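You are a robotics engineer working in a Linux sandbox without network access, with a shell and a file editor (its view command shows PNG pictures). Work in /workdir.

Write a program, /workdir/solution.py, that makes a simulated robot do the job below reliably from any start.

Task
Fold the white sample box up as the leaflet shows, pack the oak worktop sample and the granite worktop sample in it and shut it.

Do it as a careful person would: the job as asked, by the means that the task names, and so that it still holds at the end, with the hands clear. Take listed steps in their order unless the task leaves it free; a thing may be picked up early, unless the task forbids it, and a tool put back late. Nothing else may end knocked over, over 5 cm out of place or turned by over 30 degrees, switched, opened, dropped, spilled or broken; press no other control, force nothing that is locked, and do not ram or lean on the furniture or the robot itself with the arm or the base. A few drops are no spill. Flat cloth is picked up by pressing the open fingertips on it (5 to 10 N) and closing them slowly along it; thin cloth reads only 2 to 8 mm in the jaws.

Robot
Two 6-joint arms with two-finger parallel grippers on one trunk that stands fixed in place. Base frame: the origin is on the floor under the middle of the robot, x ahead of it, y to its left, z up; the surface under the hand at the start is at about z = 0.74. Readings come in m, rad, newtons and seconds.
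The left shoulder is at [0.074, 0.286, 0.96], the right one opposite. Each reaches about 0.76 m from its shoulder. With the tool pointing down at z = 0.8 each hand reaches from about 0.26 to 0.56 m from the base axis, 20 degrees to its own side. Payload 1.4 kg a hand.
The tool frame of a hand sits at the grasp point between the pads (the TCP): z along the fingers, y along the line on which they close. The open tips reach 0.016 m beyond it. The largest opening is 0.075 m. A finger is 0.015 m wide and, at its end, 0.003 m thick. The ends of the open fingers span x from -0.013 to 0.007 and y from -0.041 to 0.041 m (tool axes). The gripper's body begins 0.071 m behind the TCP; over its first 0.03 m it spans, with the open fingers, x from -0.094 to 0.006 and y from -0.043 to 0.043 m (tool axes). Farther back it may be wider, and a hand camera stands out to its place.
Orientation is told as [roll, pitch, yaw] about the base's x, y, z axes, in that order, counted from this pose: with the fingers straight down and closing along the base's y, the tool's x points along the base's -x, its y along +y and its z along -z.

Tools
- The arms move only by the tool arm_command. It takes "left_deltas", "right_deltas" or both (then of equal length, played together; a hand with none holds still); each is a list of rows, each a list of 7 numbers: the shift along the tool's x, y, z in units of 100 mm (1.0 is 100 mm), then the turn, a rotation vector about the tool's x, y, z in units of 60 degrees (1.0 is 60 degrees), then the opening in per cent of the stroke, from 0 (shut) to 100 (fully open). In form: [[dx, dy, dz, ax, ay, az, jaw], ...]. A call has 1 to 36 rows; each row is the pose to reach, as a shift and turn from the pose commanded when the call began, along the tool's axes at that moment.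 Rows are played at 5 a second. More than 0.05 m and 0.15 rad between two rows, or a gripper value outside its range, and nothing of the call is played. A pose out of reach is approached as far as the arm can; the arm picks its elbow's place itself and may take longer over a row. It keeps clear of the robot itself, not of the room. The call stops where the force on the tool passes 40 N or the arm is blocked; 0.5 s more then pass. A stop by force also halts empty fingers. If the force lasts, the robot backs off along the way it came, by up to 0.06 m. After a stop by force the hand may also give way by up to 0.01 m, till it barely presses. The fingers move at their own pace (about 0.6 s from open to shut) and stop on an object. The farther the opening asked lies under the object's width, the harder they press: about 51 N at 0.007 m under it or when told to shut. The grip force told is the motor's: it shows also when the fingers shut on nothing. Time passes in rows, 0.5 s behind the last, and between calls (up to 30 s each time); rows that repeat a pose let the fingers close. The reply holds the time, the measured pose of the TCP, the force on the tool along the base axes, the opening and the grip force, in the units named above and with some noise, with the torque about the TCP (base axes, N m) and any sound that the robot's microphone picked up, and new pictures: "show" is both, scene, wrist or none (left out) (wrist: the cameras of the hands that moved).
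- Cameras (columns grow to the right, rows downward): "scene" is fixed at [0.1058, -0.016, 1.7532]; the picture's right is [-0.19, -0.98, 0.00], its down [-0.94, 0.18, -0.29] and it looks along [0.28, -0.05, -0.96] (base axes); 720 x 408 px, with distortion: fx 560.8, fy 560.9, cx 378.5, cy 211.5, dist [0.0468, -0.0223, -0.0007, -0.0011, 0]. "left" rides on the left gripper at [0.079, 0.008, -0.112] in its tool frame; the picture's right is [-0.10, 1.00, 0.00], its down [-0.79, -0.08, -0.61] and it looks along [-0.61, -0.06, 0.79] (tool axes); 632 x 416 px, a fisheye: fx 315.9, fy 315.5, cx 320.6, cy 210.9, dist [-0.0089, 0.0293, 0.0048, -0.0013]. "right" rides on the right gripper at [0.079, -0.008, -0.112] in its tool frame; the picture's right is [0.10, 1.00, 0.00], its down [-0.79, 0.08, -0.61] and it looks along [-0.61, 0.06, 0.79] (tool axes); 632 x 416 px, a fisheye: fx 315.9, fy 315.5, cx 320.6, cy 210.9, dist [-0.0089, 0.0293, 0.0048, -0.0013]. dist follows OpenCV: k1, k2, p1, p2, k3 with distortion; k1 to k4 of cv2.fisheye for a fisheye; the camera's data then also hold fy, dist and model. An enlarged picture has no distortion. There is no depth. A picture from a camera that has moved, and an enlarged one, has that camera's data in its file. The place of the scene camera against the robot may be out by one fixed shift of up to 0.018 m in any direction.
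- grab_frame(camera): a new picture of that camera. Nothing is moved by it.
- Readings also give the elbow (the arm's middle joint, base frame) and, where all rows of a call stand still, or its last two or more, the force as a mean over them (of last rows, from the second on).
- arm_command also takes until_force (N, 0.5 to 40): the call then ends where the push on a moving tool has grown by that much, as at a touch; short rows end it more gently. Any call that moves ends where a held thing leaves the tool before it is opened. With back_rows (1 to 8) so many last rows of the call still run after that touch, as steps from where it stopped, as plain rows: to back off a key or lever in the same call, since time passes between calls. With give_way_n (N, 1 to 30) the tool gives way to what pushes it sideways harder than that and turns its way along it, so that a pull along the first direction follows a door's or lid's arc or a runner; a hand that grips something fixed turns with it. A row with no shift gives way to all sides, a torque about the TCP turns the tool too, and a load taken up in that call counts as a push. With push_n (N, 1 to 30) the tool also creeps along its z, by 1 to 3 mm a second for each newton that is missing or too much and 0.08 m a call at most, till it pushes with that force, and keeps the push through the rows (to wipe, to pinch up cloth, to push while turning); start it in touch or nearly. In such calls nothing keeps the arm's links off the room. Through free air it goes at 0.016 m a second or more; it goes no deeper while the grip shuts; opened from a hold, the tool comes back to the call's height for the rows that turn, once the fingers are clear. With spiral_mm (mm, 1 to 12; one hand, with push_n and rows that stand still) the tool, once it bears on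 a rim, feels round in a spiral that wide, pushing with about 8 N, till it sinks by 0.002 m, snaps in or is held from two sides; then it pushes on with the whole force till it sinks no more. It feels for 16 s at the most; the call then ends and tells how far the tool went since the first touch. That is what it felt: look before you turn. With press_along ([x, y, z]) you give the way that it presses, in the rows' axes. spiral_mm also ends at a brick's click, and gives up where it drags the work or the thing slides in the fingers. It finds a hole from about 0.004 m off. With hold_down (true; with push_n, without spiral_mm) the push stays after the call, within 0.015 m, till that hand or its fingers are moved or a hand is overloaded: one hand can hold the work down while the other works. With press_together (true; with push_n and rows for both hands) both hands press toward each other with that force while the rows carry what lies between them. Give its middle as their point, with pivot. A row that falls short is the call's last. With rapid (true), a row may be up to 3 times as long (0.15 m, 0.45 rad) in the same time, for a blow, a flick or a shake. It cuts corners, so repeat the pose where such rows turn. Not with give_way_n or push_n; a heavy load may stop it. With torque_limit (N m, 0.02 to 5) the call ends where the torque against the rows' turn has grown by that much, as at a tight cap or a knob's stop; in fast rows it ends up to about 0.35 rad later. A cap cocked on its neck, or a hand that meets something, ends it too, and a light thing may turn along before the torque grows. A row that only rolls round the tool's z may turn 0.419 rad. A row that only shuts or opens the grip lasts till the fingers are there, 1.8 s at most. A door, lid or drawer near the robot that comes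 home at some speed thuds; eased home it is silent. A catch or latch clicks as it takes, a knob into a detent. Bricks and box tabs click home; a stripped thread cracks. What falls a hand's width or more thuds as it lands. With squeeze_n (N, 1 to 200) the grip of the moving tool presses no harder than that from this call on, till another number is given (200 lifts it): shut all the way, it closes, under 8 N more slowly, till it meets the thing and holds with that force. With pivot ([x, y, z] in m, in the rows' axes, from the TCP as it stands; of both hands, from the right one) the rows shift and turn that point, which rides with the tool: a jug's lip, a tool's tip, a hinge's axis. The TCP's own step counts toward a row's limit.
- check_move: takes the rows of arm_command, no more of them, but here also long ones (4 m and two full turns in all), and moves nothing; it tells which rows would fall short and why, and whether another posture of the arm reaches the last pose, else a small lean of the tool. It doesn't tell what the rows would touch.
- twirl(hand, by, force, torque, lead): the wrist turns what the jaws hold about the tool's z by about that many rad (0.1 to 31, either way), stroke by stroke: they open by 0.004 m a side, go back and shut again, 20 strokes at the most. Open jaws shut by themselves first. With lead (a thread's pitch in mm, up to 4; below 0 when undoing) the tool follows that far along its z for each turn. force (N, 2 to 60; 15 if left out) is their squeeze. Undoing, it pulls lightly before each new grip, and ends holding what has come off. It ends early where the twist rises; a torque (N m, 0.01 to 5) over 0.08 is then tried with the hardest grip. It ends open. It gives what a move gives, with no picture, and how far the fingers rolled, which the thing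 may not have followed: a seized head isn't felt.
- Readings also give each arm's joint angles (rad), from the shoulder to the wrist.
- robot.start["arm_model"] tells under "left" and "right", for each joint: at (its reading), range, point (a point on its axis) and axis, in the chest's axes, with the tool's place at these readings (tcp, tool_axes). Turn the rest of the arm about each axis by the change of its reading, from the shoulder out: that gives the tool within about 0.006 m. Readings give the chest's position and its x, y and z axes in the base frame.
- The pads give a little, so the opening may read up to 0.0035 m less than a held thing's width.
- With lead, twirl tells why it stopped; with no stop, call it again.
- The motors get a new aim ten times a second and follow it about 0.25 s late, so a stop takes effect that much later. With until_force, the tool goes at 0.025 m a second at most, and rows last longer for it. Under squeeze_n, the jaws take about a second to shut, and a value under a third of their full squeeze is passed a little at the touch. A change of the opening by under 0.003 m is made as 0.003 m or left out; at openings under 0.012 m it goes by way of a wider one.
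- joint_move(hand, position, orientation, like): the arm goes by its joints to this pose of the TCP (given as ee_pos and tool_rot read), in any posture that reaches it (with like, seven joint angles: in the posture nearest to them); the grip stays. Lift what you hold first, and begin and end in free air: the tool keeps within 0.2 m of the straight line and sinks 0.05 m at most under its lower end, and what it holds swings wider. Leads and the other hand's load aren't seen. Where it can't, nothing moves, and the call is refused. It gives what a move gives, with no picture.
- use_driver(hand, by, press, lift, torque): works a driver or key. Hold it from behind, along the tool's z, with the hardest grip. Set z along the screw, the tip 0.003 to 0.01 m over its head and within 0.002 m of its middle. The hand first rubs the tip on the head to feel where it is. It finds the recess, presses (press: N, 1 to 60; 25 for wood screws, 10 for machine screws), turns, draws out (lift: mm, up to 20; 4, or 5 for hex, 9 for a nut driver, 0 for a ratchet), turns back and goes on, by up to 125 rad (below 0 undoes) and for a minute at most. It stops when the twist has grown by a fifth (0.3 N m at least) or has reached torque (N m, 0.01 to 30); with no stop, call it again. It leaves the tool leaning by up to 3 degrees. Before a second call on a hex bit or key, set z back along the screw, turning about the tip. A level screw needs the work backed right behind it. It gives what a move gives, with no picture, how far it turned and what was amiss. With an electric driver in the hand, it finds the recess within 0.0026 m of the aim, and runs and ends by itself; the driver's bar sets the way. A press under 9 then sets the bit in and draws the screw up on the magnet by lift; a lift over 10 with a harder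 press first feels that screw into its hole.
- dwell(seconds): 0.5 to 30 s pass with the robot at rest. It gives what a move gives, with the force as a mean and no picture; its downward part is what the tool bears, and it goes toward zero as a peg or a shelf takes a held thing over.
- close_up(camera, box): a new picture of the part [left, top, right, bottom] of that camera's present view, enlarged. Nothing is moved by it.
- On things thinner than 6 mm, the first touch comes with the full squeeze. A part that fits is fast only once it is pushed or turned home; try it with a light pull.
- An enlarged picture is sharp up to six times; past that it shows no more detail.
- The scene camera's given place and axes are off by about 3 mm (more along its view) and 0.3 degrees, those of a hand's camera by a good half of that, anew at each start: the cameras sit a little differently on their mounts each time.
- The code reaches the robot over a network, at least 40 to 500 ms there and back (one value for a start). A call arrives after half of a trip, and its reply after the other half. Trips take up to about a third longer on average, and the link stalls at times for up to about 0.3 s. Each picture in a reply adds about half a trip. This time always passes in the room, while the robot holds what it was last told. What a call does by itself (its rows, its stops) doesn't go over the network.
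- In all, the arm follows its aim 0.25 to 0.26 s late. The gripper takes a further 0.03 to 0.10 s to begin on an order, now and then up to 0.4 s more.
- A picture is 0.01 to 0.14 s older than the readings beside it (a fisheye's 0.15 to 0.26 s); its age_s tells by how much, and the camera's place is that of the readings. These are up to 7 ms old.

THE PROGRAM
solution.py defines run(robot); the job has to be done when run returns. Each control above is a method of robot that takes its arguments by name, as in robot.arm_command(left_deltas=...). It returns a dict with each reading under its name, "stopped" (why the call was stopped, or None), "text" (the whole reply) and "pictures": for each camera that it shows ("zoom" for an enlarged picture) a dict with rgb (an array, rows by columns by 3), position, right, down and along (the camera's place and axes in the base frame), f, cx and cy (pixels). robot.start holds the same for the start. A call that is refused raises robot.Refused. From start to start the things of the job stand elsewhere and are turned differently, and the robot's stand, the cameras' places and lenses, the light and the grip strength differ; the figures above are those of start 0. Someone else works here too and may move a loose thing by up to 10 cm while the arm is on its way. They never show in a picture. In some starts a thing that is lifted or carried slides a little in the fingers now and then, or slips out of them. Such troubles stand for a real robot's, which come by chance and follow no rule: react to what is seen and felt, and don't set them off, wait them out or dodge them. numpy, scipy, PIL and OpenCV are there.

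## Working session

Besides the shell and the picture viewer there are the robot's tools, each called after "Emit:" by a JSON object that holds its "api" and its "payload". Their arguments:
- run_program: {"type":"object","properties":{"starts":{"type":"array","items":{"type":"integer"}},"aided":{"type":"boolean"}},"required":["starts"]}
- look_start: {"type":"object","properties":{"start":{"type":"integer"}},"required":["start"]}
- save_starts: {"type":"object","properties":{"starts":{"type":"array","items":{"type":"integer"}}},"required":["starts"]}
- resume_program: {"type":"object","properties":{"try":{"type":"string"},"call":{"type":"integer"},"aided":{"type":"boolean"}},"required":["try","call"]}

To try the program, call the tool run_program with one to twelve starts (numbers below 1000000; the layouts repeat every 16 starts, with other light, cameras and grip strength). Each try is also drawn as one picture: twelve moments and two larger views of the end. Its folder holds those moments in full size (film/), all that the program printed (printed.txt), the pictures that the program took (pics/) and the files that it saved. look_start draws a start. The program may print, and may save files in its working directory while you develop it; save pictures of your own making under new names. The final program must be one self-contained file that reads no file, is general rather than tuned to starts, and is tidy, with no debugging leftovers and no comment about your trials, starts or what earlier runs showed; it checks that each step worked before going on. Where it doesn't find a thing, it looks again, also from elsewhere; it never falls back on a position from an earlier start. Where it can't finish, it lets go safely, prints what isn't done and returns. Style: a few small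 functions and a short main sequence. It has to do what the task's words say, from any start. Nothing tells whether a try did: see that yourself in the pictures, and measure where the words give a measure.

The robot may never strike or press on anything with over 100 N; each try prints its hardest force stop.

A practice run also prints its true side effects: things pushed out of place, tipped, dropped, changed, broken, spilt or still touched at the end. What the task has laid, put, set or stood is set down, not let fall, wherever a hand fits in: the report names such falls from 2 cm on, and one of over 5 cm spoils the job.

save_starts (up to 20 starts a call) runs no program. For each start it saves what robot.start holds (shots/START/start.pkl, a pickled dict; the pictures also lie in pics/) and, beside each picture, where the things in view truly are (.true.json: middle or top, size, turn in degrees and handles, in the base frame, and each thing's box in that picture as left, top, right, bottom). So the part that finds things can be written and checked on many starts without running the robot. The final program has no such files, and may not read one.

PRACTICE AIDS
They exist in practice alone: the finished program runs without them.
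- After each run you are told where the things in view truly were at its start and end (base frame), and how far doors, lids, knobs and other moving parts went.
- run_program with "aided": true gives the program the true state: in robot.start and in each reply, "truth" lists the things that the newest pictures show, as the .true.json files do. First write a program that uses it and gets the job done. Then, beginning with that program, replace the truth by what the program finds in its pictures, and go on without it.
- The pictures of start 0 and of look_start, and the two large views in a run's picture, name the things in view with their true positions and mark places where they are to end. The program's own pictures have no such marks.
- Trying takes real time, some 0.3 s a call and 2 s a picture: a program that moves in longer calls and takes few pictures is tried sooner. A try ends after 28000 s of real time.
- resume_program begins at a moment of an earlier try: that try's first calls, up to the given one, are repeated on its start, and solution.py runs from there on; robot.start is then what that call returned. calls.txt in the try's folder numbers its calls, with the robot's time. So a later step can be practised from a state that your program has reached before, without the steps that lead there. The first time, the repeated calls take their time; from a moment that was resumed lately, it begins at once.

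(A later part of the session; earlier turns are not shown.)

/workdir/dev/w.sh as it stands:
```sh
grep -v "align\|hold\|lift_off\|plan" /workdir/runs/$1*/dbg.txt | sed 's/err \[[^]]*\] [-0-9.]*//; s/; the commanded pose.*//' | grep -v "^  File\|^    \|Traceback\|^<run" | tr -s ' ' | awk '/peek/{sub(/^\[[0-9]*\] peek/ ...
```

Emit:
{"api": "resume_program", "payload": {"try": "097_start8", "call": 215, "aided": true}}

```text
start 8: the program ran to its end; ended at 693 s after 37 calls; force stops 0; side effects: none; picture: runs/109_start8/film.png
truly, at the start (base frame, m): white sample box middle [0.435, -0.031, 0.741], turned 4.0 degrees; oak worktop sample middle [0.518, 0.355, 0.75], turned 154.0 degrees; white sample box inside top [0.435, -0.03, 0.743], turned 4.0 degrees; granite worktop sample middle [0.533, -0.407, 0.75], turned 36.0 degrees; white sample box left lid wing middle [0.321, 0.162, 0.741], turned to 0.0 degrees (shut 90.0, open 0.0); white sample box left front ear middle [0.331, -0.141, 0.741], turned to -0.0 degrees (shut 90.0, open 0.0); white sample box lid middle [0.421, 0.165, 0.741], turned to 0.0 degrees (shut 90.0, open 0.0); white sample box lid flap middle [0.415, 0.257, 0.741], turned to 0.0 degrees (shut 90.0, open 0.0); white sample box inner wall middle [0.446, -0.188, 0.741], turned to 0.0 degrees (shut 90.0, open 0.0); white sample box wall top middle [0.444, -0.16, 0.741], turned to -0.0 degrees (shut 90.0, open 0.0); white sample box left back ear middle [0.317, 0.061, 0.741], turned to 0.0 degrees (shut 90.0, open 0.0); white sample box back wall middle [0.428, 0.07, 0.741], turned to -0.0 degrees (shut 90.0, open 0.0); white sample box front wall middle [0.442, -0.132, 0.741], turned to -0.0 degrees (shut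 90.0, open 0.0); white sample box left side middle [0.324, -0.039, 0.741], turned to 0.0 degrees (shut 90.0, open 0.0); white sample box right lid wing middle [0.521, 0.176, 0.741], turned to 0.0 degrees (shut 90.0, open 0.0); white sample box right back ear middle [0.539, 0.077, 0.741], turned to 0.0 degrees (shut 90.0, open 0.0)
truly, at the end (base frame, m): white sample box middle [0.386, -0.037, 0.742], turned 1.0 degrees; oak worktop sample middle [0.518, 0.355, 0.75], turned 154.0 degrees; white sample box inside top [0.386, -0.035, 0.743], turned 1.0 degrees; granite worktop sample middle [0.533, -0.407, 0.75], turned 36.0 degrees; white sample box inner wall middle [0.388, -0.117, 0.791], turned to 64.3 degrees (shut 90.0, open 0.0); white sample box left front ear middle [0.33, -0.113, 0.767], turned to 87.3 degrees (shut 90.0, open 0.0); white sample box wall top middle [0.389, -0.142, 0.784], turned to 54.3 degrees (shut 90.0, open 0.0); white sample box left side middle [0.299, -0.039, 0.766], turned to 88.3 degrees (shut 90.0, open 0.0); white sample box front wall middle [0.388, -0.128, 0.761], turned to 52.7 degrees (shut 90.0, open 0.0); white sample box right front ear middle [0.446, -0.11, 0.767], turned to 86.2 degrees (shut 90.0, open 0.0); white sample box right side middle [0.473, -0.034, 0.766], turned to 88.4 degrees (shut 90.0, open 0.0); white sample box left back ear middle [0.289, 0.061, 0.766], turned to -14.4 degrees (shut 90.0, open 0.0); white sample box back wall middle [0.383, 0.065, 0.742], turned to -0.1 degrees (shut 90.0, open 0.0); white sample box lid flap middle [0.379, 0.252, 0.742], turned to 0.1 degrees (shut 90.0, open 0.0); white sample box right back ear middle [0.476, 0.066, 0.766], turned to -11.8 degrees (shut 90.0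, open 0.0); white sample box left lid wing middle [0.28, 0.161, 0.742], turned to 0.1 degrees (shut 90.0, open 0.0)
truly, parts that move: white sample box left lid wing turns from 90 (shut) to 0 (open) degrees: 0 at the start, 0 to 0.1 on the way, 0.1 at the end; white sample box left front ear turns from 90 (shut) to 0 (open) degrees: -0 at the start, -0 to 93.4 on the way, 87.3 at the end; white sample box lid turns from 90 (shut) to 0 (open) degrees: 0 at the start, 0 to 0.1 on the way, 0.1 at the end; white sample box lid flap turns from 90 (shut) to 0 (open) degrees: 0 at the start, 0 to 0.1 on the way, 0.1 at the end; white sample box inner wall turns from 90 (shut) to 0 (open) degrees: 0 at the start, 0 to 111.1 on the way, 64.3 at the end; white sample box wall top turns from 90 (shut) to 0 (open) degrees: -0 at the start, -0 to 98.2 on the way, 54.3 at the end; white sample box left back ear turns from 90 (shut) to 0 (open) degrees: 0 at the start, -14.4 to 0 on the way, -14.4 at the end; white sample box back wall turns from 90 (shut) to 0 (open) degrees: -0 at the start, -0.3 to 0.4 on the way, -0.1 at the end
[241] roll the front wall over and lock it: stopped in row 14 (left hand): the arm was blocked; the commanded pose i
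[252] END could not roll the front wall over and lock it
```

```bash
cd /workdir && sh dev/w.sh 109 | tail -n +6 | head -30; grep align runs/109*/dbg.txt
```

```text
[229] roll_front r [ -4.3 -78.3 22.6] aim [ 0. -78. 24.4] F [-4.6 -8.7 7.1] o 23.5 inner=58.6
[231] roll_front r [ -3.5 -75.4 22.9] aim [ 0. -78. 24.4] F [ 2.7 -2.8 4.4] o 16.1 top=77.7 inner=88.1
[233] roll_front r [ -2.3 -78.2 23. ] aim [ 0. -78. 24.4] F [4.1 2. 2.7] o 8.5 inner=111.1 top=68.9 nfe=89.6 ffe=89.6 
[240] STOP stopped in row 14 (left hand): the arm was blocked
[240] bear_on_wall l [-70.2 -68.9 64.6] F [ 0.5 -0.1 0.3] o 0.0 
[241] !! roll the front wall over and lock it: stopped in row 14 (left hand): the arm was blocked
[249] swing
[252] see front=53/53 top=53/54 moved [-0.2 -4.6 -0.2] 0.88 0.83
[252] !! END could not roll the front wall over and lock it

[252] real 72

[218]  align hold l [-0.5 -0.4 -0. ] [ 0.3  0.2 -0.5 -0.4 -0.2  0.1] err [3.  1.3] -0.5
[222]  align roll_front r [-0.5  3.1  0.2] [ 0.3  1.6 -1.2  0.2 -0.5  0.1] err [2.5 4.4] -0.3
[239]  align bear_on_wall l [0. 0. 0.] [ 3.1 -0.4  0.1  0.1 -0.1  0.5] err [3.5 3.4] -0.3
```

```bash
cd /workdir; wc -l src/*.py; cat src/i_fold.py
```

```text
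  151 src/a_base.py
  139 src/b_box.py
  265 src/c_see.py
  235 src/d_arm.py
  157 src/e_plan.py
  104 src/f_find.py
   68 src/g_watch.py
   98 src/h_touch.py
  301 src/i_fold.py
  110 src/j_lid.py
  159 src/k_samples.py
  151 src/z_main.py
 1938 total
# ------------------------------------------------------------------- folding

# A panel that is levered up: its length, how far it is bent, the least angle that it
# must spring back to, and places along its hinge where the hand may stand.
Crease = namedtuple('Crease', 'length goal least stands')
CREASES = {'side': Crease(50, 155, 44, (0, -25, 25, -50, 50)), 'wing': Crease(42, 170, 86, (213, 200, 226)),
           'flap': Crease(43, 108, 48, (0, -20, 20))}
STROKE_LEAN = 35
STROKE_PRESS = -22 * UP


def stroke_path(crease, start):
    """One stroke that levers a panel up between the fingers, one of which stands on its parent.

    Returns how far inside the hinge that finger stands, whether the stroke gets
    to the goal, and rows of the fold's angle, the hand's lean and the opening.
    """
    length, goal = crease[:2]
    inset, leans = min(52, 70 - length * cos(start)), np.linspace(0, STROKE_LEAN, 8)
    reach = (length * sin(start) + 1.5 + inset * sin(leans)) / length
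    last, square = reach[-1] > 1.15, STROKE_LEAN + 90
    angles = np.minimum(goal, leans + np.degrees(np.arcsin(np.minimum(reach, 1))))
    end = goal if last else angles[-1]
    if last:
        angles = np.linspace(start, min(goal, square), 8)
    path = [(angle, lean, min(OPEN, inset * cos(lean) + length * cos(angle - lean) + 1.5))
            for angle, lean in zip(angles, leans)]
    for angle in np.linspace(angles[-1], end, int((end - angles[-1]) / 7) + 2)[1:]:
        radius = inset * sin(STROKE_LEAN)
        x, z = inset + radius * cos(angle) + 1.4 * sin(angle), radius * sin(angle) - 1.4 * cos(angle) - 1.4
        path.append((angle, np.degrees(np.arctan2(z, x)), np.hypot(x, z)) if angle > square else path[-1])
    return inset, last, path


def stroke_goal(box, name, inset, stand, skew, flip, lean, opening):
    """The pose of a stroke, given by the fingertip that stands inside the hinge."""
    panel = PANELS[name]
    outward = box.way(*panel.outward, 0)
    hinge = np.cross(outward, UP)
    R = about(hinge, lean) @ about(outward, skew) @ frame(-UP, flip * hinge)
    foot = np.array(panel.outward) * (panel.hinge - inset) + np.abs(panel.outward[::-1]) * stand
    return Goal(box.at(*foot, 3), R, tip=finger(R, -outward, opening + 2) + (leading(R, -UP) - TIP) * [1, 0, 0])


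def plan_stroke(rig, name, start):
    crease = CREASES[name.split()[-1]]
    inset, _, path = stroke_path(crease, start)
    clouds = [obstacles(rig, {name: angle}) for angle in (start, path[3][0], path[7][0], path[-1][0])]

    def options():
        for stand, skew, flip in itertools.product(crease.stands, (0, -10, 10, -20, 20, -30, 30), (1, -1)):
            pose = functools.partial(stroke_goal, rig.box, name, inset, stand, skew, flip)
            first = pose(-3.5 * (start < 6), OPEN)
            pressed = [goal.but(push=STROKE_PRESS) for goal in (first, *(pose(*path[k][1:]) for k in (3, 7, -1)))]
            free = first.up(0.065), pose(STROKE_LEAN, OPEN).up(0.03), pose(STROKE_LEAN / 2, OPEN).up(0.065)
            stations = [(goal, clouds[0]) for goal in free] + list(zip(pressed, clouds))
            for arm in rig.arms:
                cost = max(0, 22 - arm.strength(pressed[2])) / 10 + abs(skew) / 60 + abs(stand - crease.stands[0]) / 400
                yield Option(arm, (inset, stand, skew, flip), cost, stations)

    return choose(options())


def lever(rig, name):
    """Fold a panel on by one stroke."""
    crease, start = CREASES[name.split()[-1]], max(0, rig.box.angles[name])
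    inset, last, path = stroke_path(crease, start)
    arm, choice = plan_stroke(rig, name, start)[:2]
    flat = start < 6

    def pose(lean, opening):
        return stroke_goal(rig.box, name, *choice, lean, opening)

    park(arm.other)
    travel(arm, pose(-3.5 * flat, OPEN).up(0.065).but(jaw=OPEN))
    align(arm)
    press, inward = STROKE_PRESS, rig.box.way(*PANELS[name].outward, 0) * (-2.5 if flat else -2)
    arm.move(*touch_down(pose(-3.5 * flat, OPEN), 13), Goal(push=press, rows=3))
    pinch = 0 if last else 15 if flat else 8
    opening = min(OPEN, inset + crease.length * cos(start) + 1.5)
    goals = [pose(-3.5 * flat, opening).but(jaw=opening - pinch, push=press + inward),
             pose(0.5 * flat, opening).but(push=press + inward, rows=8 if flat else 1)]
    goals += [pose(lean, gap).but(jaw=gap - pinch, push=press + inward * (1 + (angle > 110)))
              for angle, lean, gap in path[1:]]
    free = pose(STROKE_LEAN, OPEN).but(jaw=OPEN)
    goals += [Goal(push=press + inward, rows=6 if last else 3), pose(*path[7][1:]).but(jaw=path[7][2], push=press, rows=3),
              free.but(push=0.6 * press, rows=4), Goal(push=0.3 * press, rows=2), Goal(rows=2), free.up(0.03),
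              pose(STROKE_LEAN / 2, OPEN).up(0.065)]
    arm.move(*goals, squeeze_n=24 if last else 9)


def hold_lid(rig, busy=None, steady=False):
    hold(rig.lid_arm, [(0, 215, 3), (-30, 215, 3), (0, 190, 3)], 20, 1, busy=busy, steady=steady)


def side_goal(box, name, stand, lean, skew, spin, angle, force=0, gap=0):
    """The pose in which the shut fingertips push a side over from outside, or wait a gap short of it."""
    sign = PANELS[name].outward[0]
    edge, axes = box.folded({name: angle}).on(name, 136.5 * sign, stand, -CARD / 2 - gap)
    outward, upright = box.way(sign, 0, 0), max(angle, 90)
    R = about(np.cross(UP, outward), lean) @ about(outward, skew) @ frame(-UP, box.way(0, spin, 0))
    return Goal(edge - 9 * MM * (outward * cos(upright) + UP * sin(upright)), R, 0,
                force * unit(axes[:, 2] - UP * (angle > 120)), 2, leading(R, -outward))


def press_side(rig, name):
    """Push a side over and press it down hard, as its ears resist, so that it springs back to upright."""
    arm, start = rig.front_arm, rig.box.angles[name]
    force, clouds = 26 if start < 80 else 28, [obstacles(rig, {name: angle}) for angle in (start, 150)]

    def options():
        for choice in itertools.product((0, -20, -40), (0, 15, -15), (0, 15, -15, 30, -30), (1, -1)):
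            first, last = side_goal(rig.box, name, *choice, start, 0, 12), side_goal(rig.box, name, *choice, 152, force)
            cost = max(0, 32 - arm.strength(last)) / 10 + np.abs(choice[:3]) @ (0.004, 0.01, 0.01)
            yield Option(arm, choice, cost, [(first.up(0.05), clouds[0]), (first, clouds[0]), (last, clouds[1])])

    def pose(*state):
        return side_goal(rig.box, name, *option.choice, *state)

    option = choose(options())
    park(arm)
    hold_lid(rig, sweep(option))
    travel(arm, pose(start, 0, 12).up(0.05))
    align(arm, steady=True)
    over = [pose(angle, np.interp(angle, (start, 140), (0.5, 6))) for angle in np.linspace(start, 140, 8)]
    arm.move(pose(start, 0, 12), Goal(), *over, over[-1])
    arm.move(pose(152, force).but(rows=6), pose(152, force).but(rows=8), pressing=True)
    arm.move(over[-1].but(rows=4), *(pose(angle) for angle in (125, 110, 95, 85)), pose(85, 0, 10).up(0.05))
    lift_off(arm.other)


def fold_ear(rig, name, goal=160):
    """Swing an ear well in, so that it springs back to square, while the other hand holds the box."""
    side, (_, end) = PANELS[name].parent, PANELS[name].outward
    across, start, rest = PANELS[side].outward[0], rig.box.angles[name], 0.6 * (goal - 15)
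    arm = rig.front_arm if end < 0 else rig.lid_arm

    def cost(skew, flip):
        return abs(skew) / 60 + 0.3 * (flip * across * end > 0) + (end > 0 and skew * across > 0)

    def options():
        for lead in (0, 15, 30, 45):
            shapes = [rig.box.folded({side: 89, name: angle}) for angle in (*np.linspace(start + lead, goal, 6), rest)]
            for option in grip_options(arm, shapes, name, [(130 * across, 117.3 * end)], (-across, 0), cost=cost):
                yield option._replace(choice=(lead, option.choice), cost=option.cost + lead / 40)

    option = choose(options())
    lead, choice = option.choice
    park(arm)
    if end < 0:
        hold_lid(rig, sweep(option))
    else:
        hold(arm.other, [(0, -73, 52), (-45, -73, 52), (45, -73, 52)], 14, -1, (35, 25, 45), sweep(option))
    pose = take(option._replace(choice=choice), {side: 89, name: start + lead}, min(OPEN, 40 + 0.8 * lead))
    there = [pose({side: 89, name: angle}).but(push=-1.5 * UP) for angle in np.linspace(start + lead, goal, 12)[1:]]
    back = [pose({side: 89, name: angle}) for angle in np.linspace(goal, rest, 5)[1:]]
    arm.move(*there, there[-1].but(rows=4))
    arm.move(*back, *letting_go(back[-1], 27))
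    lift_off(arm.other)


def front_folds(front, top, inner, *_):
    return {'front': front, 'top': top, 'inner': inner}


LOCKED, SPRUNG = front_folds(90, 81, 98), front_folds(52, 45, 66)
# The three folds of the front wall, and the forces along the wall and across it that crease them.
FRONT_PATH = ((14, 10, 6, 0, 1), (20, 25, 8, 0.3, 4), (26, 50, 8, 0, 5), (26, 75, 8, 0, 4), (22, 102, 8, 0, 2),
              (40, 84, 6, 2, 2), (60, 66, 3, 3.5, 2), (84, 50, 0, 4.5, 3), (65, 52, 0, 2, 1), (46, 54, 0, 0, 0))


def reach_under_front(option):
    """Get one finger under the flat front edge while the other hand tips the box up by its side."""
    arm, rig = option.arm, option.arm.rig
    R = grip_goal(rig.box.folded(front_folds(0, 36, 0)), *option.choice).R
    park(arm.other)
    travel(arm, Goal(rig.box.at(0, -196, 50), R, 36, tip=finger(R, -UP, 40)))
    align(arm)
    spots = [(-127, y) for y in (10, 30, 50)]
    side = take(choose(grip_options(arm.other, [rig.box], 'near side', spots, (1, 0)), body(arm)), {}, 38, True)({})
    arm.other.move(side.up(0.028).but(push=0.6 * UP, rows=4))
    arm.move(Goal(rig.box.at(0, -196, 6)), Goal(rows=2), Goal(rig.box.at(0, -166, 6), rows=4), Goal())
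    arm.other.move(side.but(rows=4), *letting_go(side))


def crease_front(rig):
    """Grip the front's end and bend its top fold and its foot, so that it stays half curled."""
    arm, box = rig.front_arm, rig.box
    shapes = [box.folded(front_folds(*FRONT_PATH[k])) for k in (0, 2, 4, 7, 9)]
    option = choose(grip_options(arm, shapes, 'inner', [(0, -175)], (0, 1), (0, -12, 12, -25, 25)))

    def pose(front, top, inner, along, across):
        shape = rig.box.folded(front_folds(front, top, inner))
        goal, fold = grip_goal(shape, *option.choice), shape.on('inner', 0, -132.3)[0]
        push = shape.way(0, sin(front), cos(front)) * along + shape.way(0, cos(front), -sin(front)) * across
        return goal.but(point=fold, tip=goal.R.T @ (fold - goal.point), push=push, rows=2)

    if box.on('inner', 0, -181)[0][2] < TABLE + 0.02:
        reach_under_front(option)
        hold_lid(rig, sweep(option), steady=True)
        first = grip_goal(rig.box.folded(front_folds(*FRONT_PATH[0])), *option.choice)
        arm.move(first.but(jaw=0, push=1.5 * UP, rows=4), Goal(push=1.5 * UP, rows=2))
        if arm.opening() < 1:
            raise Setback('the fingers missed the card')
    else:
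        hold_lid(rig, sweep(option))
        take(option, {}, 45)
    path = [pose(*row) for row in FRONT_PATH]
    arm.move(*path[1:3], path[2], *path[3:5], path[4])
    arm.move(*path[5:8], path[7].but(rows=4), *path[8:], *letting_go(path[-1].but(push=None), 34))
    lift_off(arm.other)


# The three folds as the front is rolled over, and the force inwards and upwards.
ROLL_PATH = ((78, 86, 6, 1, -4.5), (84, 98, 8, 2, -6.5), (89, 110, 9, 2.5, -7.5), (90, 119, 12, 3, -7.5),
             (90, 120, 22, 3, -7), (90, 120, 31, 3, -7), (90, 102, 54, 3, -6), (90, 82, 80, 3, -5), (90, 66, 105, 3, -4))


def roll_path(box):
    """Rows of the outer fingertip's place, the span to the inner one and the force, for rolling the front over."""
    def tips(*folds):
        shape = box.folded(front_folds(*folds))
        return shape.on('front', 0, -99.5, -1.5)[0], *shape.on('inner', 0, -162.3, -1.5)

    outer, inner, _ = tips(*ROLL_PATH[0])
    span, now = inner - outer, [box.angles[name] for name in ('front', 'top', 'inner')]
    path = [(tips(*now)[1] - span + box.way(0, *shift) * MM, span, None) for shift in ((-25, 45), (-22, 0))]
    for *folds, force in ((*now, 0), (60, 64, 2, 1.2), (72, 75, 4, 3)):
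        _, inner, R = tips(*folds)
        path.append((inner - span, span, force * R[:, 2]))
    for row in ROLL_PATH:
        outer, inner, _ = tips(*row)
        path.append((outer, inner - outer, box.way(0, *row[3:])))
    return path


def roll_front(rig):
    """Raise the curled front between the open fingers, close them so that it rolls over the ears, and lock it."""
    arm, points = rig.front_arm, obstacles(rig, front_folds(90, 90, 90))

    def poses(skew, flip):
        for point, span, push in roll_path(rig.box):
            way, opening = unit(span), np.linalg.norm(span) / MM
            R = about(way, skew) @ frame(np.cross(way, rig.box.way(1, 0, 0)) * rig.box.lid_side, rig.box.way(flip, 0, 0))
            yield Goal(point, R, opening, push, 2, finger(R, -way, opening))

    option = choose(Option(arm, choice, abs(choice[0]) / 60, [(goal, points) for goal in poses(*choice)])
                    for choice in itertools.product((0, -12, 12, -25, 25), (1, -1)))
    park(arm)
    hold_lid(rig, sweep(option))
    travel(arm, next(poses(*option.choice)))
    align(arm)
    path = list(poses(*option.choice))
    for part in (path[1:6], path[6:9], path[9:11], path[11:]):
        arm.move(*part, part[-1])
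    last = path[-1]
    arm.move(last.but(R=frame(-UP, last.R[:, 0]), jaw=0, tip=last.tip * [1, 0.6, 1], rows=3), Goal(push=-3 * UP, rows=3))
    rig.box = rig.box.folded({**front_folds(90, 75, 105), 'near front ear': 90, 'far front ear': 90})
    bear_on_wall(rig)
    start = arm.relax()
    crest = Goal(np.r_[arm.pose(TIP)[0][:2], TABLE + 0.054] + rig.box.way(0, 2 * MM, 0), tip=TIP)
    arm.move(start, Goal(jaw=12, rows=4), Goal(jaw=22, rows=3))
    start = arm.other.relax()
    arm.other.move(start, start.back(0.06))
    arm.move(crest.up(0.015), Goal(jaw=4, rows=6), *touch_down(crest, 13))
    press_tabs(arm)


def bear_on_wall(rig):
    """Lay the free hand's fingers across the pinched wall and bear on it, so that the tabs go in as the pinch ends."""
    arm, box, points = rig.lid_arm, rig.box, obstacles(rig)

    def options():
        for x, lean, heading, spin in itertools.product((-68, -58, 58), (62, 68), (0, 10, 20, 30, -15), (1, -1)):
            way = box.way(sin(heading), -cos(heading), 0)
            R = frame(way * sin(lean) - UP * cos(lean), spin * np.cross(way, UP))
            goal = Goal(box.at(x, -78, 53), R, 0, tip=leading(R, -UP))
            yield Option(arm, goal, lean / 100 - 0.5, [(goal.back(0.06), points), (goal.up(8 * MM), points)])

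    across = choose(options(), body(arm.other)).choice
    lift_off(arm)
    travel(arm, across.back(0.06))
    align(arm, steady=True)
    arm.move(across.back(0.02).up(8 * MM), *touch_down(across, 16), Goal(push=-16 * UP, rows=2))


def press_tabs(arm):
    """Press harder and harder on the front wall's top, and listen for the click of its tabs."""
    for force in (15, 22, 29):
        if arm.aim:
            arm.move(Goal(push=-force * UP, rows=3), Goal(push=-force * UP, rows=2), pressing=True)
    lift_off(arm)
    arm.rig.box = arm.rig.box.folded(LOCKED)


def lock_front(rig):
    park(rig.lid_arm)
    hold(rig.front_arm, [(0, -71, 52)], 8, -1, (0, 8))
    press_tabs(rig.front_arm)
```

```bash
cd /workdir; cat src/b_box.py; cat src/z_main.py; cat dev/hooks.py; cat dev/h2.py
```

```text
# ------------------------------------------------------------------- the box

CARD = 2.8
Panel = namedtuple('Panel', 'parent hinge outward outline')


def rectangle(x0, x1, y0, y1):
    return [(x0, y0), (x1, y0), (x1, y1), (x0, y1)]


def symmetric(half):
    return half + [(-x, y) for x, y in half[::-1]]


def blank():
    """The panels as they lie flat, parents first."""
    inner = [(31, -181), (34, -184), (63, -184), (66, -181), (81.5, -181), (83.5, -132.3)]
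    panels = {
        'floor': Panel(None, 0, (0, 0), rectangle(-86.4, 86.4, -76.5, 76.7)),
        'front': Panel('floor', 76.5, (0, -1), rectangle(-88.5, 88.5, -125.5, -76.5)),
        'top': Panel('front', 125.5, (0, -1), rectangle(-83.5, 83.5, -132.3, -125.5)),
        'inner': Panel('top', 132.3, (0, -1), symmetric(inner)),
        'back': Panel('floor', 76.7, (0, 1), rectangle(-87.5, 87.5, 76.7, 125.7)),
        'lid': Panel('back', 125.7, (0, 1), rectangle(-83, 83, 125.7, 268.7)),
        'flap': Panel('lid', 268.7, (0, 1), symmetric([(78, 268.7), (78, 271.5), (66, 312)]))}
    front_ear = [(90, -73.3), (90, -134), (124, -134), (134.5, -114), (134.5, -73.3)]
    back_ear = [(90, 73.3), (134.5, 73.3), (134.5, 112), (124, 131), (90, 131)]
    wing = [(82.1, 133.5), (90, 134.5), (100, 141), (110, 154), (124, 178), (124, 249), (82.1, 264)]
    for where, s in (('near', -1), ('far', 1)):
        side = where + ' side'
        for name, parent, hinge, outward, outline in (
                (side, 'floor', 86.4, (s, 0), rectangle(86.4, 136.5, -74.5, 74.5)),
                (where + ' front ear', side, 73.3, (0, -1), front_ear),
                (where + ' back ear', side, 73.3, (0, 1), back_ear),
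                (where + ' wing', 'lid', 82.1, (s, 0), wing)):
            panels[name] = Panel(parent, hinge, outward, [(s * x, y) for x, y in outline])
    return panels


PANELS = blank()
NAMES = list(PANELS)


def panel_map():
    """Half-millimetre raster of the flat blank that holds each panel's number."""
    raster = np.full((1200, 600), -1, np.int16)
    for k, panel in enumerate(PANELS.values()):
        cv2.fillPoly(raster, [np.int32(np.round((np.array(panel.outline) + (150, 250)) * 2))], k)
    return raster


PANEL_MAP = panel_map()


def panel_at(flat):
    column = np.clip(flat[..., 0] * 2000 + 300.5, 0, 599).astype(int)
    return PANEL_MAP[np.clip(flat[..., 1] * 2000 + 500.5, 0, 1199).astype(int), column]


def rim_points(step=5):
    """Points round every panel: its number, place, outward normal and whether it is a cut edge."""
    found = []
    for k, (name, panel) in enumerate(PANELS.items()):
        outline = np.c_[panel.outline, np.zeros(len(panel.outline))]
        joined = [i for i, n in enumerate(NAMES) if n == panel.parent or PANELS[n].parent == name]
        sense = np.sign(cv2.contourArea(np.float32(panel.outline), True))
        for a, b in zip(outline, np.roll(outline, -1, 0)):
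            normal, count = sense * np.cross(unit(b - a), UP), int(np.linalg.norm(b - a) / step)
            for i in range(count):
                point = (a + (b - a) * (i + 0.5) / count) * MM
                found.append((k, point, normal, panel_at(point + 2 * MM * normal) not in joined))
    return [np.array(column) for column in zip(*found)]


RIM_PANEL, RIM, RIM_NORMAL, RIM_CUT = rim_points()
GRID = np.array([(x, y, 0) for x in range(-120, 121, 20) for y in range(-170, 311, 20)]) * MM
SURFACE = np.vstack([RIM[::2], GRID[panel_at(GRID) >= 0]])
SURFACE_PANEL = np.r_[RIM_PANEL[::2], panel_at(GRID)[panel_at(GRID) >= 0]]


class Box:
    """Where the box lies and how far each panel is folded.

    With the lid to the robot's right the axes are left-handed, so that one
    description of the moves serves for both ways round.
    """

    def __init__(self, x, y, yaw, angles=None):
        self.place = np.array([x, y, yaw], float)
        self.angles = dict.fromkeys(NAMES, 0.0) if angles is None else dict(angles)
        self.lid_side = 1 if cos(yaw) > 0 else -1
        self.centre = np.array([x, y, TABLE])
        self.axes = about(UP, yaw) * [self.lid_side, 1, 1]

    def folded(self, angles):
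        return Box(*self.place, {**self.angles, **angles})

    def shifted(self, change):
        return Box(*(self.place + change), self.angles)

    def way(self, x, y, z):
        return self.axes @ [x, y, z]

    def at(self, x, y, z):
        return self.centre + self.way(x, y, z) * MM

    def frames(self):
        """For each panel, the turn and shift from the flat blank to where it is now."""
        outward = np.array([(*panel.outward, 0) for panel in PANELS.values()], float)
        turns = rotation(np.cross(outward, UP) * np.radians([self.angles[n] for n in NAMES])[:, None])
        R, p = [self.axes], [self.at(0, 0, CARD / 2)]
        for name, u, turn in list(zip(NAMES, outward, turns))[1:]:
            parent, hinge = NAMES.index(PANELS[name].parent), u * PANELS[name].hinge * MM
            p.append(p[parent] + R[parent] @ (hinge - turn @ hinge))
            R.append(R[parent] @ turn)
        return np.array(R), np.array(p)

    def on(self, name, x, y, z=0):
        """A point of a panel, given as on the flat blank, and the panel's axes."""
        R, p = (part[NAMES.index(name)] for part in self.frames())
        return p + R @ [x, y, z] * MM, R

    def carry(self, panels, points):
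        R, p = self.frames()
        return np.einsum('nij,nj->ni', R[panels], points) + p[panels]

    def surface(self):
        return self.carry(SURFACE_PANEL, SURFACE)

    def depths(self, eye, targets):
        """Where each panel cuts each sight line, as a share of the way to the target."""
        R, p = self.frames()
        start = np.einsum('kji,kj->ki', R, eye - p)[:, None]
        ray = (targets - eye) @ R
        share = -start[..., 2] / (ray[..., 2] + 1e-12)
        hit = panel_at(start + share[..., None] * ray) == np.arange(len(NAMES))[:, None]
        return np.where(hit & (share > 0), share, np.inf)


# ------------------------------------------------------------------- the job

def ensure(rig, what, done, action, check, tries=4):
    """Repeat an action till a look shows that it has worked."""
    for _ in range(tries):
        if done():
            return
        try:
            action()
        except Setback as setback:
            print(f'{what}: {setback}; looking again')
            let_go(rig)
        check()
    if not done():
        raise Unfinished(f'could not {what}')


def slide_box(rig):
    """Grip a standing side and slide the box to the work place."""
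    def way():
        return [rig.box.shifted((work_place(rig).place - rig.box.place) * share) for share in np.linspace(0, 1, 4)]

    sides = [(name, PANELS[name].outward[0]) for name in ('near side', 'far side') if rig.box.angles[name] > 70]
    option = choose(option for (name, s), arm in itertools.product(sides, rig.arms)
                    for option in grip_options(arm, way(), name, [(122 * s, y) for y in (30, 0, 50, -30)], (-s, 0)))
    park(option.arm.other)
    take(option, {}, 38)
    path = [grip_goal(shape, *option.choice).but(rows=4) for shape in way()[1:]]
    option.arm.move(*path, Goal(rows=2), *letting_go(path[-1]))


def tidy_up(rig):
    """Clear the samples out of the way and bring the box to the work place, once it can be gripped."""
    def placed():
        x, y, yaw = rig.box.place - work_place(rig).place
        return np.hypot(x, y) < 0.014 and abs(yaw) < 4.5

    if max(rig.box.angles['near side'], rig.box.angles['far side']) < 74:
        return
    for name in list(rig.samples):
        ensure(rig, f'move the {name} sample aside', lambda: packed(rig, name) or not in_the_way(rig, rig.samples[name]),
               lambda: carry_sample(rig, name, side_spots), lambda: find_samples(rig, [name]))
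    ensure(rig, 'slide the box within reach', placed, lambda: slide_box(rig), lambda: inspect(rig, {}))


def fold(rig, what, action, least, ranges, *expected, tries=4):
    """Repeat an action till the folds have their least angles; ranges tell what the folds may come to."""
    def prepared_action():
        tidy_up(rig)
        action()

    ensure(rig, what, lambda: all(rig.box.angles[name] >= angle for name, angle in least.items()),
           prepared_action, lambda: inspect(rig, ranges, *expected), tries)


def fold_up(rig, name):
    """Lever a panel till it nearly stands, then give it up to two strokes more to stand better."""
    least = CREASES[name.split()[-1]].least
    strokes = functools.partial(fold, rig, f'fold the {name} up', lambda: lever(rig, name), ranges={name: (0, 110)})
    strokes({name: least - 6}, tries=10)
    with contextlib.suppress(Unfinished):
        strokes({name: least}, tries=2)


def fold_sides(rig):
    """Begin with the side that is easier to reach where the box happens to lie."""
    def trouble(where):
        try:
            return plan_stroke(rig, f'{where} side', 0).cost - rig.box.angles[f'{where} side']
        except NoWay:
            return np.inf

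    def stand_up(name):
        try:
            press_side(rig, name)
        except NoWay:
            lever(rig, name)

    for where in sorted(('near', 'far'), key=trouble):
        side, ears = f'{where} side', (f'{where} front ear', f'{where} back ear')
        fold_up(rig, side)
        fold(rig, f'stand the {side} upright', lambda: stand_up(side), {side: 84},
             {side: (30, 100), **dict.fromkeys(ears, (-36, 4))}, {side: 88, **dict.fromkeys(ears, -16)}, tries=7)


def fold_ears(rig, end):
    for name in (f'near {end} ear', f'far {end} ear'):
        fold(rig, f'fold the {name} in', lambda: fold_ear(rig, name), {name: 78}, {name: (-30, 110)}, {name: 87})


def fold_front(rig):
    def look():
        inspect(rig, {'front': (20, 96), 'top': (10, 96)}, LOCKED, SPRUNG)

    def rolled():
        return rig.box.angles['front'] > 84 and rig.box.angles['top'] + rig.box.angles['inner'] > 160

    def roll():
        tidy_up(rig)
        (lock_front if rolled() else roll_front)(rig)

    fold(rig, 'raise the front wall', lambda: crease_front(rig), {'front': 33, 'top': 33},
         {'front': (0, 96), 'top': (0, 110)}, front_folds(45, 47, 0))
    ensure(rig, 'roll the front wall over and lock it', lambda: rig.clicked and rolled(), roll, look, 5)
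    rig.box = rig.box.folded(LOCKED)


def fold_box(rig):
    fold_sides(rig)
    fold_ears(rig, 'front')
    fold_front(rig)
    fold_ears(rig, 'back')
    for name in ('near wing', 'far wing', 'flap'):
        fold_up(rig, name)
    ranges = {'back': (0, 70), 'lid': (-4, 30)}
    fold(rig, 'lift the lid', lambda: loosen_lid(rig), {'back': 14}, ranges, {'back': 19})
    fold(rig, 'raise the back wall', lambda: raise_back(rig), {'back': 28}, ranges, {'back': 35})


def pack_samples(rig):
    def look_again(name):
        inspect(rig, {})
        find_samples(rig, [name])

    def carry(name):
        tidy_up(rig)
        carry_sample(rig, name, box_spots)

    for name in ('oak', 'granite'):
        ensure(rig, f'pack the {name} sample', lambda: packed(rig, name), lambda: carry(name), lambda: look_again(name), 6)


def shut_box(rig):
    fold(rig, 'shut the lid', lambda: shut_lid(rig), {'back': 82, 'lid': 85},
         {'back': (10, 94), 'lid': (0, 100), 'flap': (0, 100)}, {'back': 88, 'lid': 94, 'flap': 86})


def run(robot):
    rig = Rig(robot)
    try:
        survey(rig)
        find_samples(rig, ('oak', 'granite'))
        fold_box(rig)
        pack_samples(rig)
        shut_box(rig)
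        print('The box is folded, packed and shut.')
    except (Unfinished, Setback) as trouble:
        print(f'Not finished: {trouble}.')
        let_go(rig)
    with contextlib.suppress(Setback):
        park(*rig.arms)


# ---- development hooks
import pickle, time, traceback, builtins
np.set_printoptions(precision=1, suppress=True, linewidth=200)
LOG=[];VIEWS=[];N=[0];TRUTH=[{},{}];RIG=[None];ASSIST=False;FROM=None;WATCH=();DBG=open('dbg.txt','w')
def note(*a): builtins.print(f'[{N[0]}]',*a,file=DBG,flush=True)
def print(*a): note('!!',*a);builtins.print(f'[{N[0]}]',str(a[0])[:110])
TN={'left side':'near side','right side':'far side','left front ear':'near front ear','right front ear':'far front ear','left back ear':'near back ear','right back ear':'far back ear','front wall':'front','wall top':'top','inner wall':'inner','back wall':'back','lid':'lid','lid flap':'flap','left lid wing':'near wing','right lid wing':'far wing'}
def tr(r):
    T=r['truth'] if isinstance(r['truth'],list) else r['truth']['things']
    return {t['name'].replace('white sample box','box').replace('box ',''):t for t in T}
def tangles(T,side):
    A={TN[k]:t['now'] for k,t in T.items() if k in TN}
    return A if side>0 else {k.replace('near','X').replace('far','near').replace('X','far'):v for k,v in A.items()}
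def ab(k): return ''.join(w[0] for w in k.split()) if ' ' in k else k
def plain(x):
    if isinstance(x,tuple) and hasattr(x,'_fields'): return ('NT',type(x).__name__,tuple(x))
    return x
def state(rig):
    return pickle.dumps(([{k:plain(v) for k,v in vars(a).items() if k!='rig'} for a in rig.arms],{k:np.packbits(v) if k=='bare' else v for k,v in vars(rig).items() if k not in('robot','arms','last','box')},None if rig.box is None else (rig.box.place,rig.box.angles),{k:v for k,v in rig.last.items() if k not in('pictures','arm_model','truth')}))
def restore(robot,run,n):
    log=pickle.load(open(f'/workdir/runs/{run}/log.pkl','rb'));arms,d,box,last=pickle.loads(log[n])
    assert abs(last['time_s']-robot.start['time_s'])<25,(last['time_s'],robot.start['time_s'])
    st=robot.start;robot.start=last;rig=Rig(robot);robot.start=st;d['bare']=np.unpackbits(d['bare'])[:rig.bare.size].reshape(rig.bare.shape)>0;vars(rig).update(d);rig.box=box and Box(*box[0],box[1])
    for a,v in zip(rig.arms,arms): vars(a).update({k:globals()[x[1]](*x[2]) if isinstance(x,tuple) and len(x)==3 and isinstance(x[0],str) else x for k,x in v.items()})
    LOG[:]=log[:n];N[0]=n;return rig
def stack(): return [f.name for f in traceback.extract_stack()]
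_call=Rig.call
def call(self,tool,**kw):
    LOG.append(state(self));RIG[0]=self
    try: r=_call(self,tool,**kw)
    except Setback: LOG.pop();raise
    N[0]+=1
    if r.get('stopped'): note('STOP',r['stopped'][:90],stack()[-5:-2])
    if 'out of reach' in r['text']: note([l[:150] for l in r['text'].split('\n') if 'out of reach' in l])
    if re.search('heard',r['text']): note(re.findall('heard.{0,30}',r['text']))
    if tool=='joint_move': note('swing')
    if tool=='grab_frame' and 'truth' in r: TRUTH[:]=[{**TRUTH[0],**tr(r)},tr(r)]
    return r
Rig.call=call
_play=Rig.play
def play(self,paths,**kw):
    try: _play(self,paths,**kw)
    finally:
        S=stack()
        if set(S)&set(WATCH) and 'travel' not in S:
            for a in paths: where(a,[s for s in S if s not in('play','move')][-2])
            if 'truth' in self.last: peek(self)
Rig.play=play
_look=Arm.look
def look(self):
    v=_look(self);b=self.rig.box;v.n=N[0]
    VIEWS.append(dict(n=N[0],hand=self.name,lens=v.lens,jpg=cv2.imencode('.png',v.rgb)[1],mounted=v.mounted,pivot=v.pivot,free=np.packbits(v.free),joints=v.joints,mount=v.mount,box=b and (b.place,dict(b.angles)),truth=TRUTH[-1],tag=stack()[-6:-2]));v.rec=VIEWS[-1];return v
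Arm.look=look
def err(rig):
    b=TRUTH[0].get('box')
    if not b or not rig.box: return ''
    return f"err {(rig.box.place[:2]-b['centre'][:2])*1e3} {(rig.box.place[2]-b['yaw']+90)%180-90:.1f}"
def where(arm,tag='',tip=None):
    tip=(arm.aim.tip if arm.aim else TCP) if tip is None else tip;p,R=arm.pose(tip);B=arm.rig.box
    note(f"   {tag} {arm.name[0]} {B.axes.T@(p-B.centre)*1e3}"+(f" aim {B.axes.T@(arm.aim.point-B.centre)*1e3}" if arm.aim else '')+f" F {B.axes.T@arm.rig.last[arm.name+'_force']} o {arm.opening():.1f}")
def peek(rig,tag=''):
    old=tangles(TRUTH[0],rig.box.lid_side);rig.call('grab_frame',camera='scene')
    note(f'   peek {tag}',err(rig),' '.join(f"{ab(k)}={t}" for k,t in tangles(TRUTH[1],rig.box.lid_side).items() if abs(t-(old.get(k) or 0))>1))
_align=align
def align(arm,steady=False):
    rig=arm.rig;b=rig.box
    try: _align(arm,steady)
    finally:
        d=(rig.box.place-b.place)*[1e3,1e3,1];e=arm.fix*[1e3,1e3,1e3,57,57,57]
        if WATCH or abs(np.r_[d[:2],e[:3]]).max()>3.5 or abs(d[2])>1.2 or not arm.fix.any(): note(' align',stack()[-3],arm.name[0],d,e,err(rig))
_best=best_fit
def best_fit(guesses,views,ranges):
    b=_best(guesses,views,ranges);views[0].rec.update(ranges=ranges,guesses=[(g.place,g.angles) for g in guesses]);AG[0]=b and [f'{agreement(b,v):.2f}' for v in views];return b
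AG=[0]
_inspect=inspect
def inspect(rig,ranges,*expected):
    b=rig.box;_inspect(rig,ranges,*expected);A=tangles(TRUTH[0],b.lid_side);now=rig.box.angles
    note('see',' '.join(f"{ab(k)}={now[k]:.0f}"+(f"/{A[k]:.0f}" if k in A else '')+('*' if abs(now[k]-A.get(k,now[k]))>4 else '') for k in NAMES if k in ranges or abs(now[k]-A.get(k,now[k]))>4),'moved',(rig.box.place-b.place)*[1e3,1e3,1],err(rig),*(AG[0] or ()))
    if ASSIST: rig.box=rig.box.folded({k:A[k] for k in A if abs(now[k]-A[k])>5 and k in ranges})
_sight=sight_samples
def sight_samples(rig,view,names):
    f=_sight(rig,view,names)
    for n in names:
        t=TRUTH[1].get(n+' worktop sample');p=rig.samples.get(n)
        note(n,(p*[1e3,1e3,1] if n in f else 'none'),t and (f"err {(p[:2]-t['centre'][:2])*1e3} {(p[2]-t['yaw']+90)%180-90:.0f}" if n in f else t['centre']))
    return f
_choose=choose
def choose(options,busy=None):
    who=stack()[-3];o=_choose(options,busy)
    if WATCH and who!='face': note(' plan',who,o.arm.name,str(o.choice)[-60:],round(2-o.cost,2))
    return o
def main(rig):
    if rig.box is None: survey(rig);note('survey',err(rig),rig.table_edge,rig.leaflet)
    if not rig.samples: find_samples(rig,('oak','granite'))
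    fold_box(rig);pack_samples(rig);shut_box(rig);print('done');park(*rig.arms)
def run(robot):
    rig=restore(robot,*FROM) if FROM else Rig(robot);t=time.time()
    try: main(rig)
    except (Unfinished,Setback) as e: print('END '+str(e));note(traceback.format_exc()[-900:])
    except Exception: print('CRASH');note(traceback.format_exc()[-1500:])
    note('real',round(time.time()-t));LOG.append(state(rig));pickle.dump(LOG,open('log.pkl','wb'));pickle.dump(VIEWS,open('views.pkl','wb'))
FROM=('097_start8',215);WATCH=('roll_front','lock_front');ASSIST=False
def main(rig):
    fold_front(rig)
```

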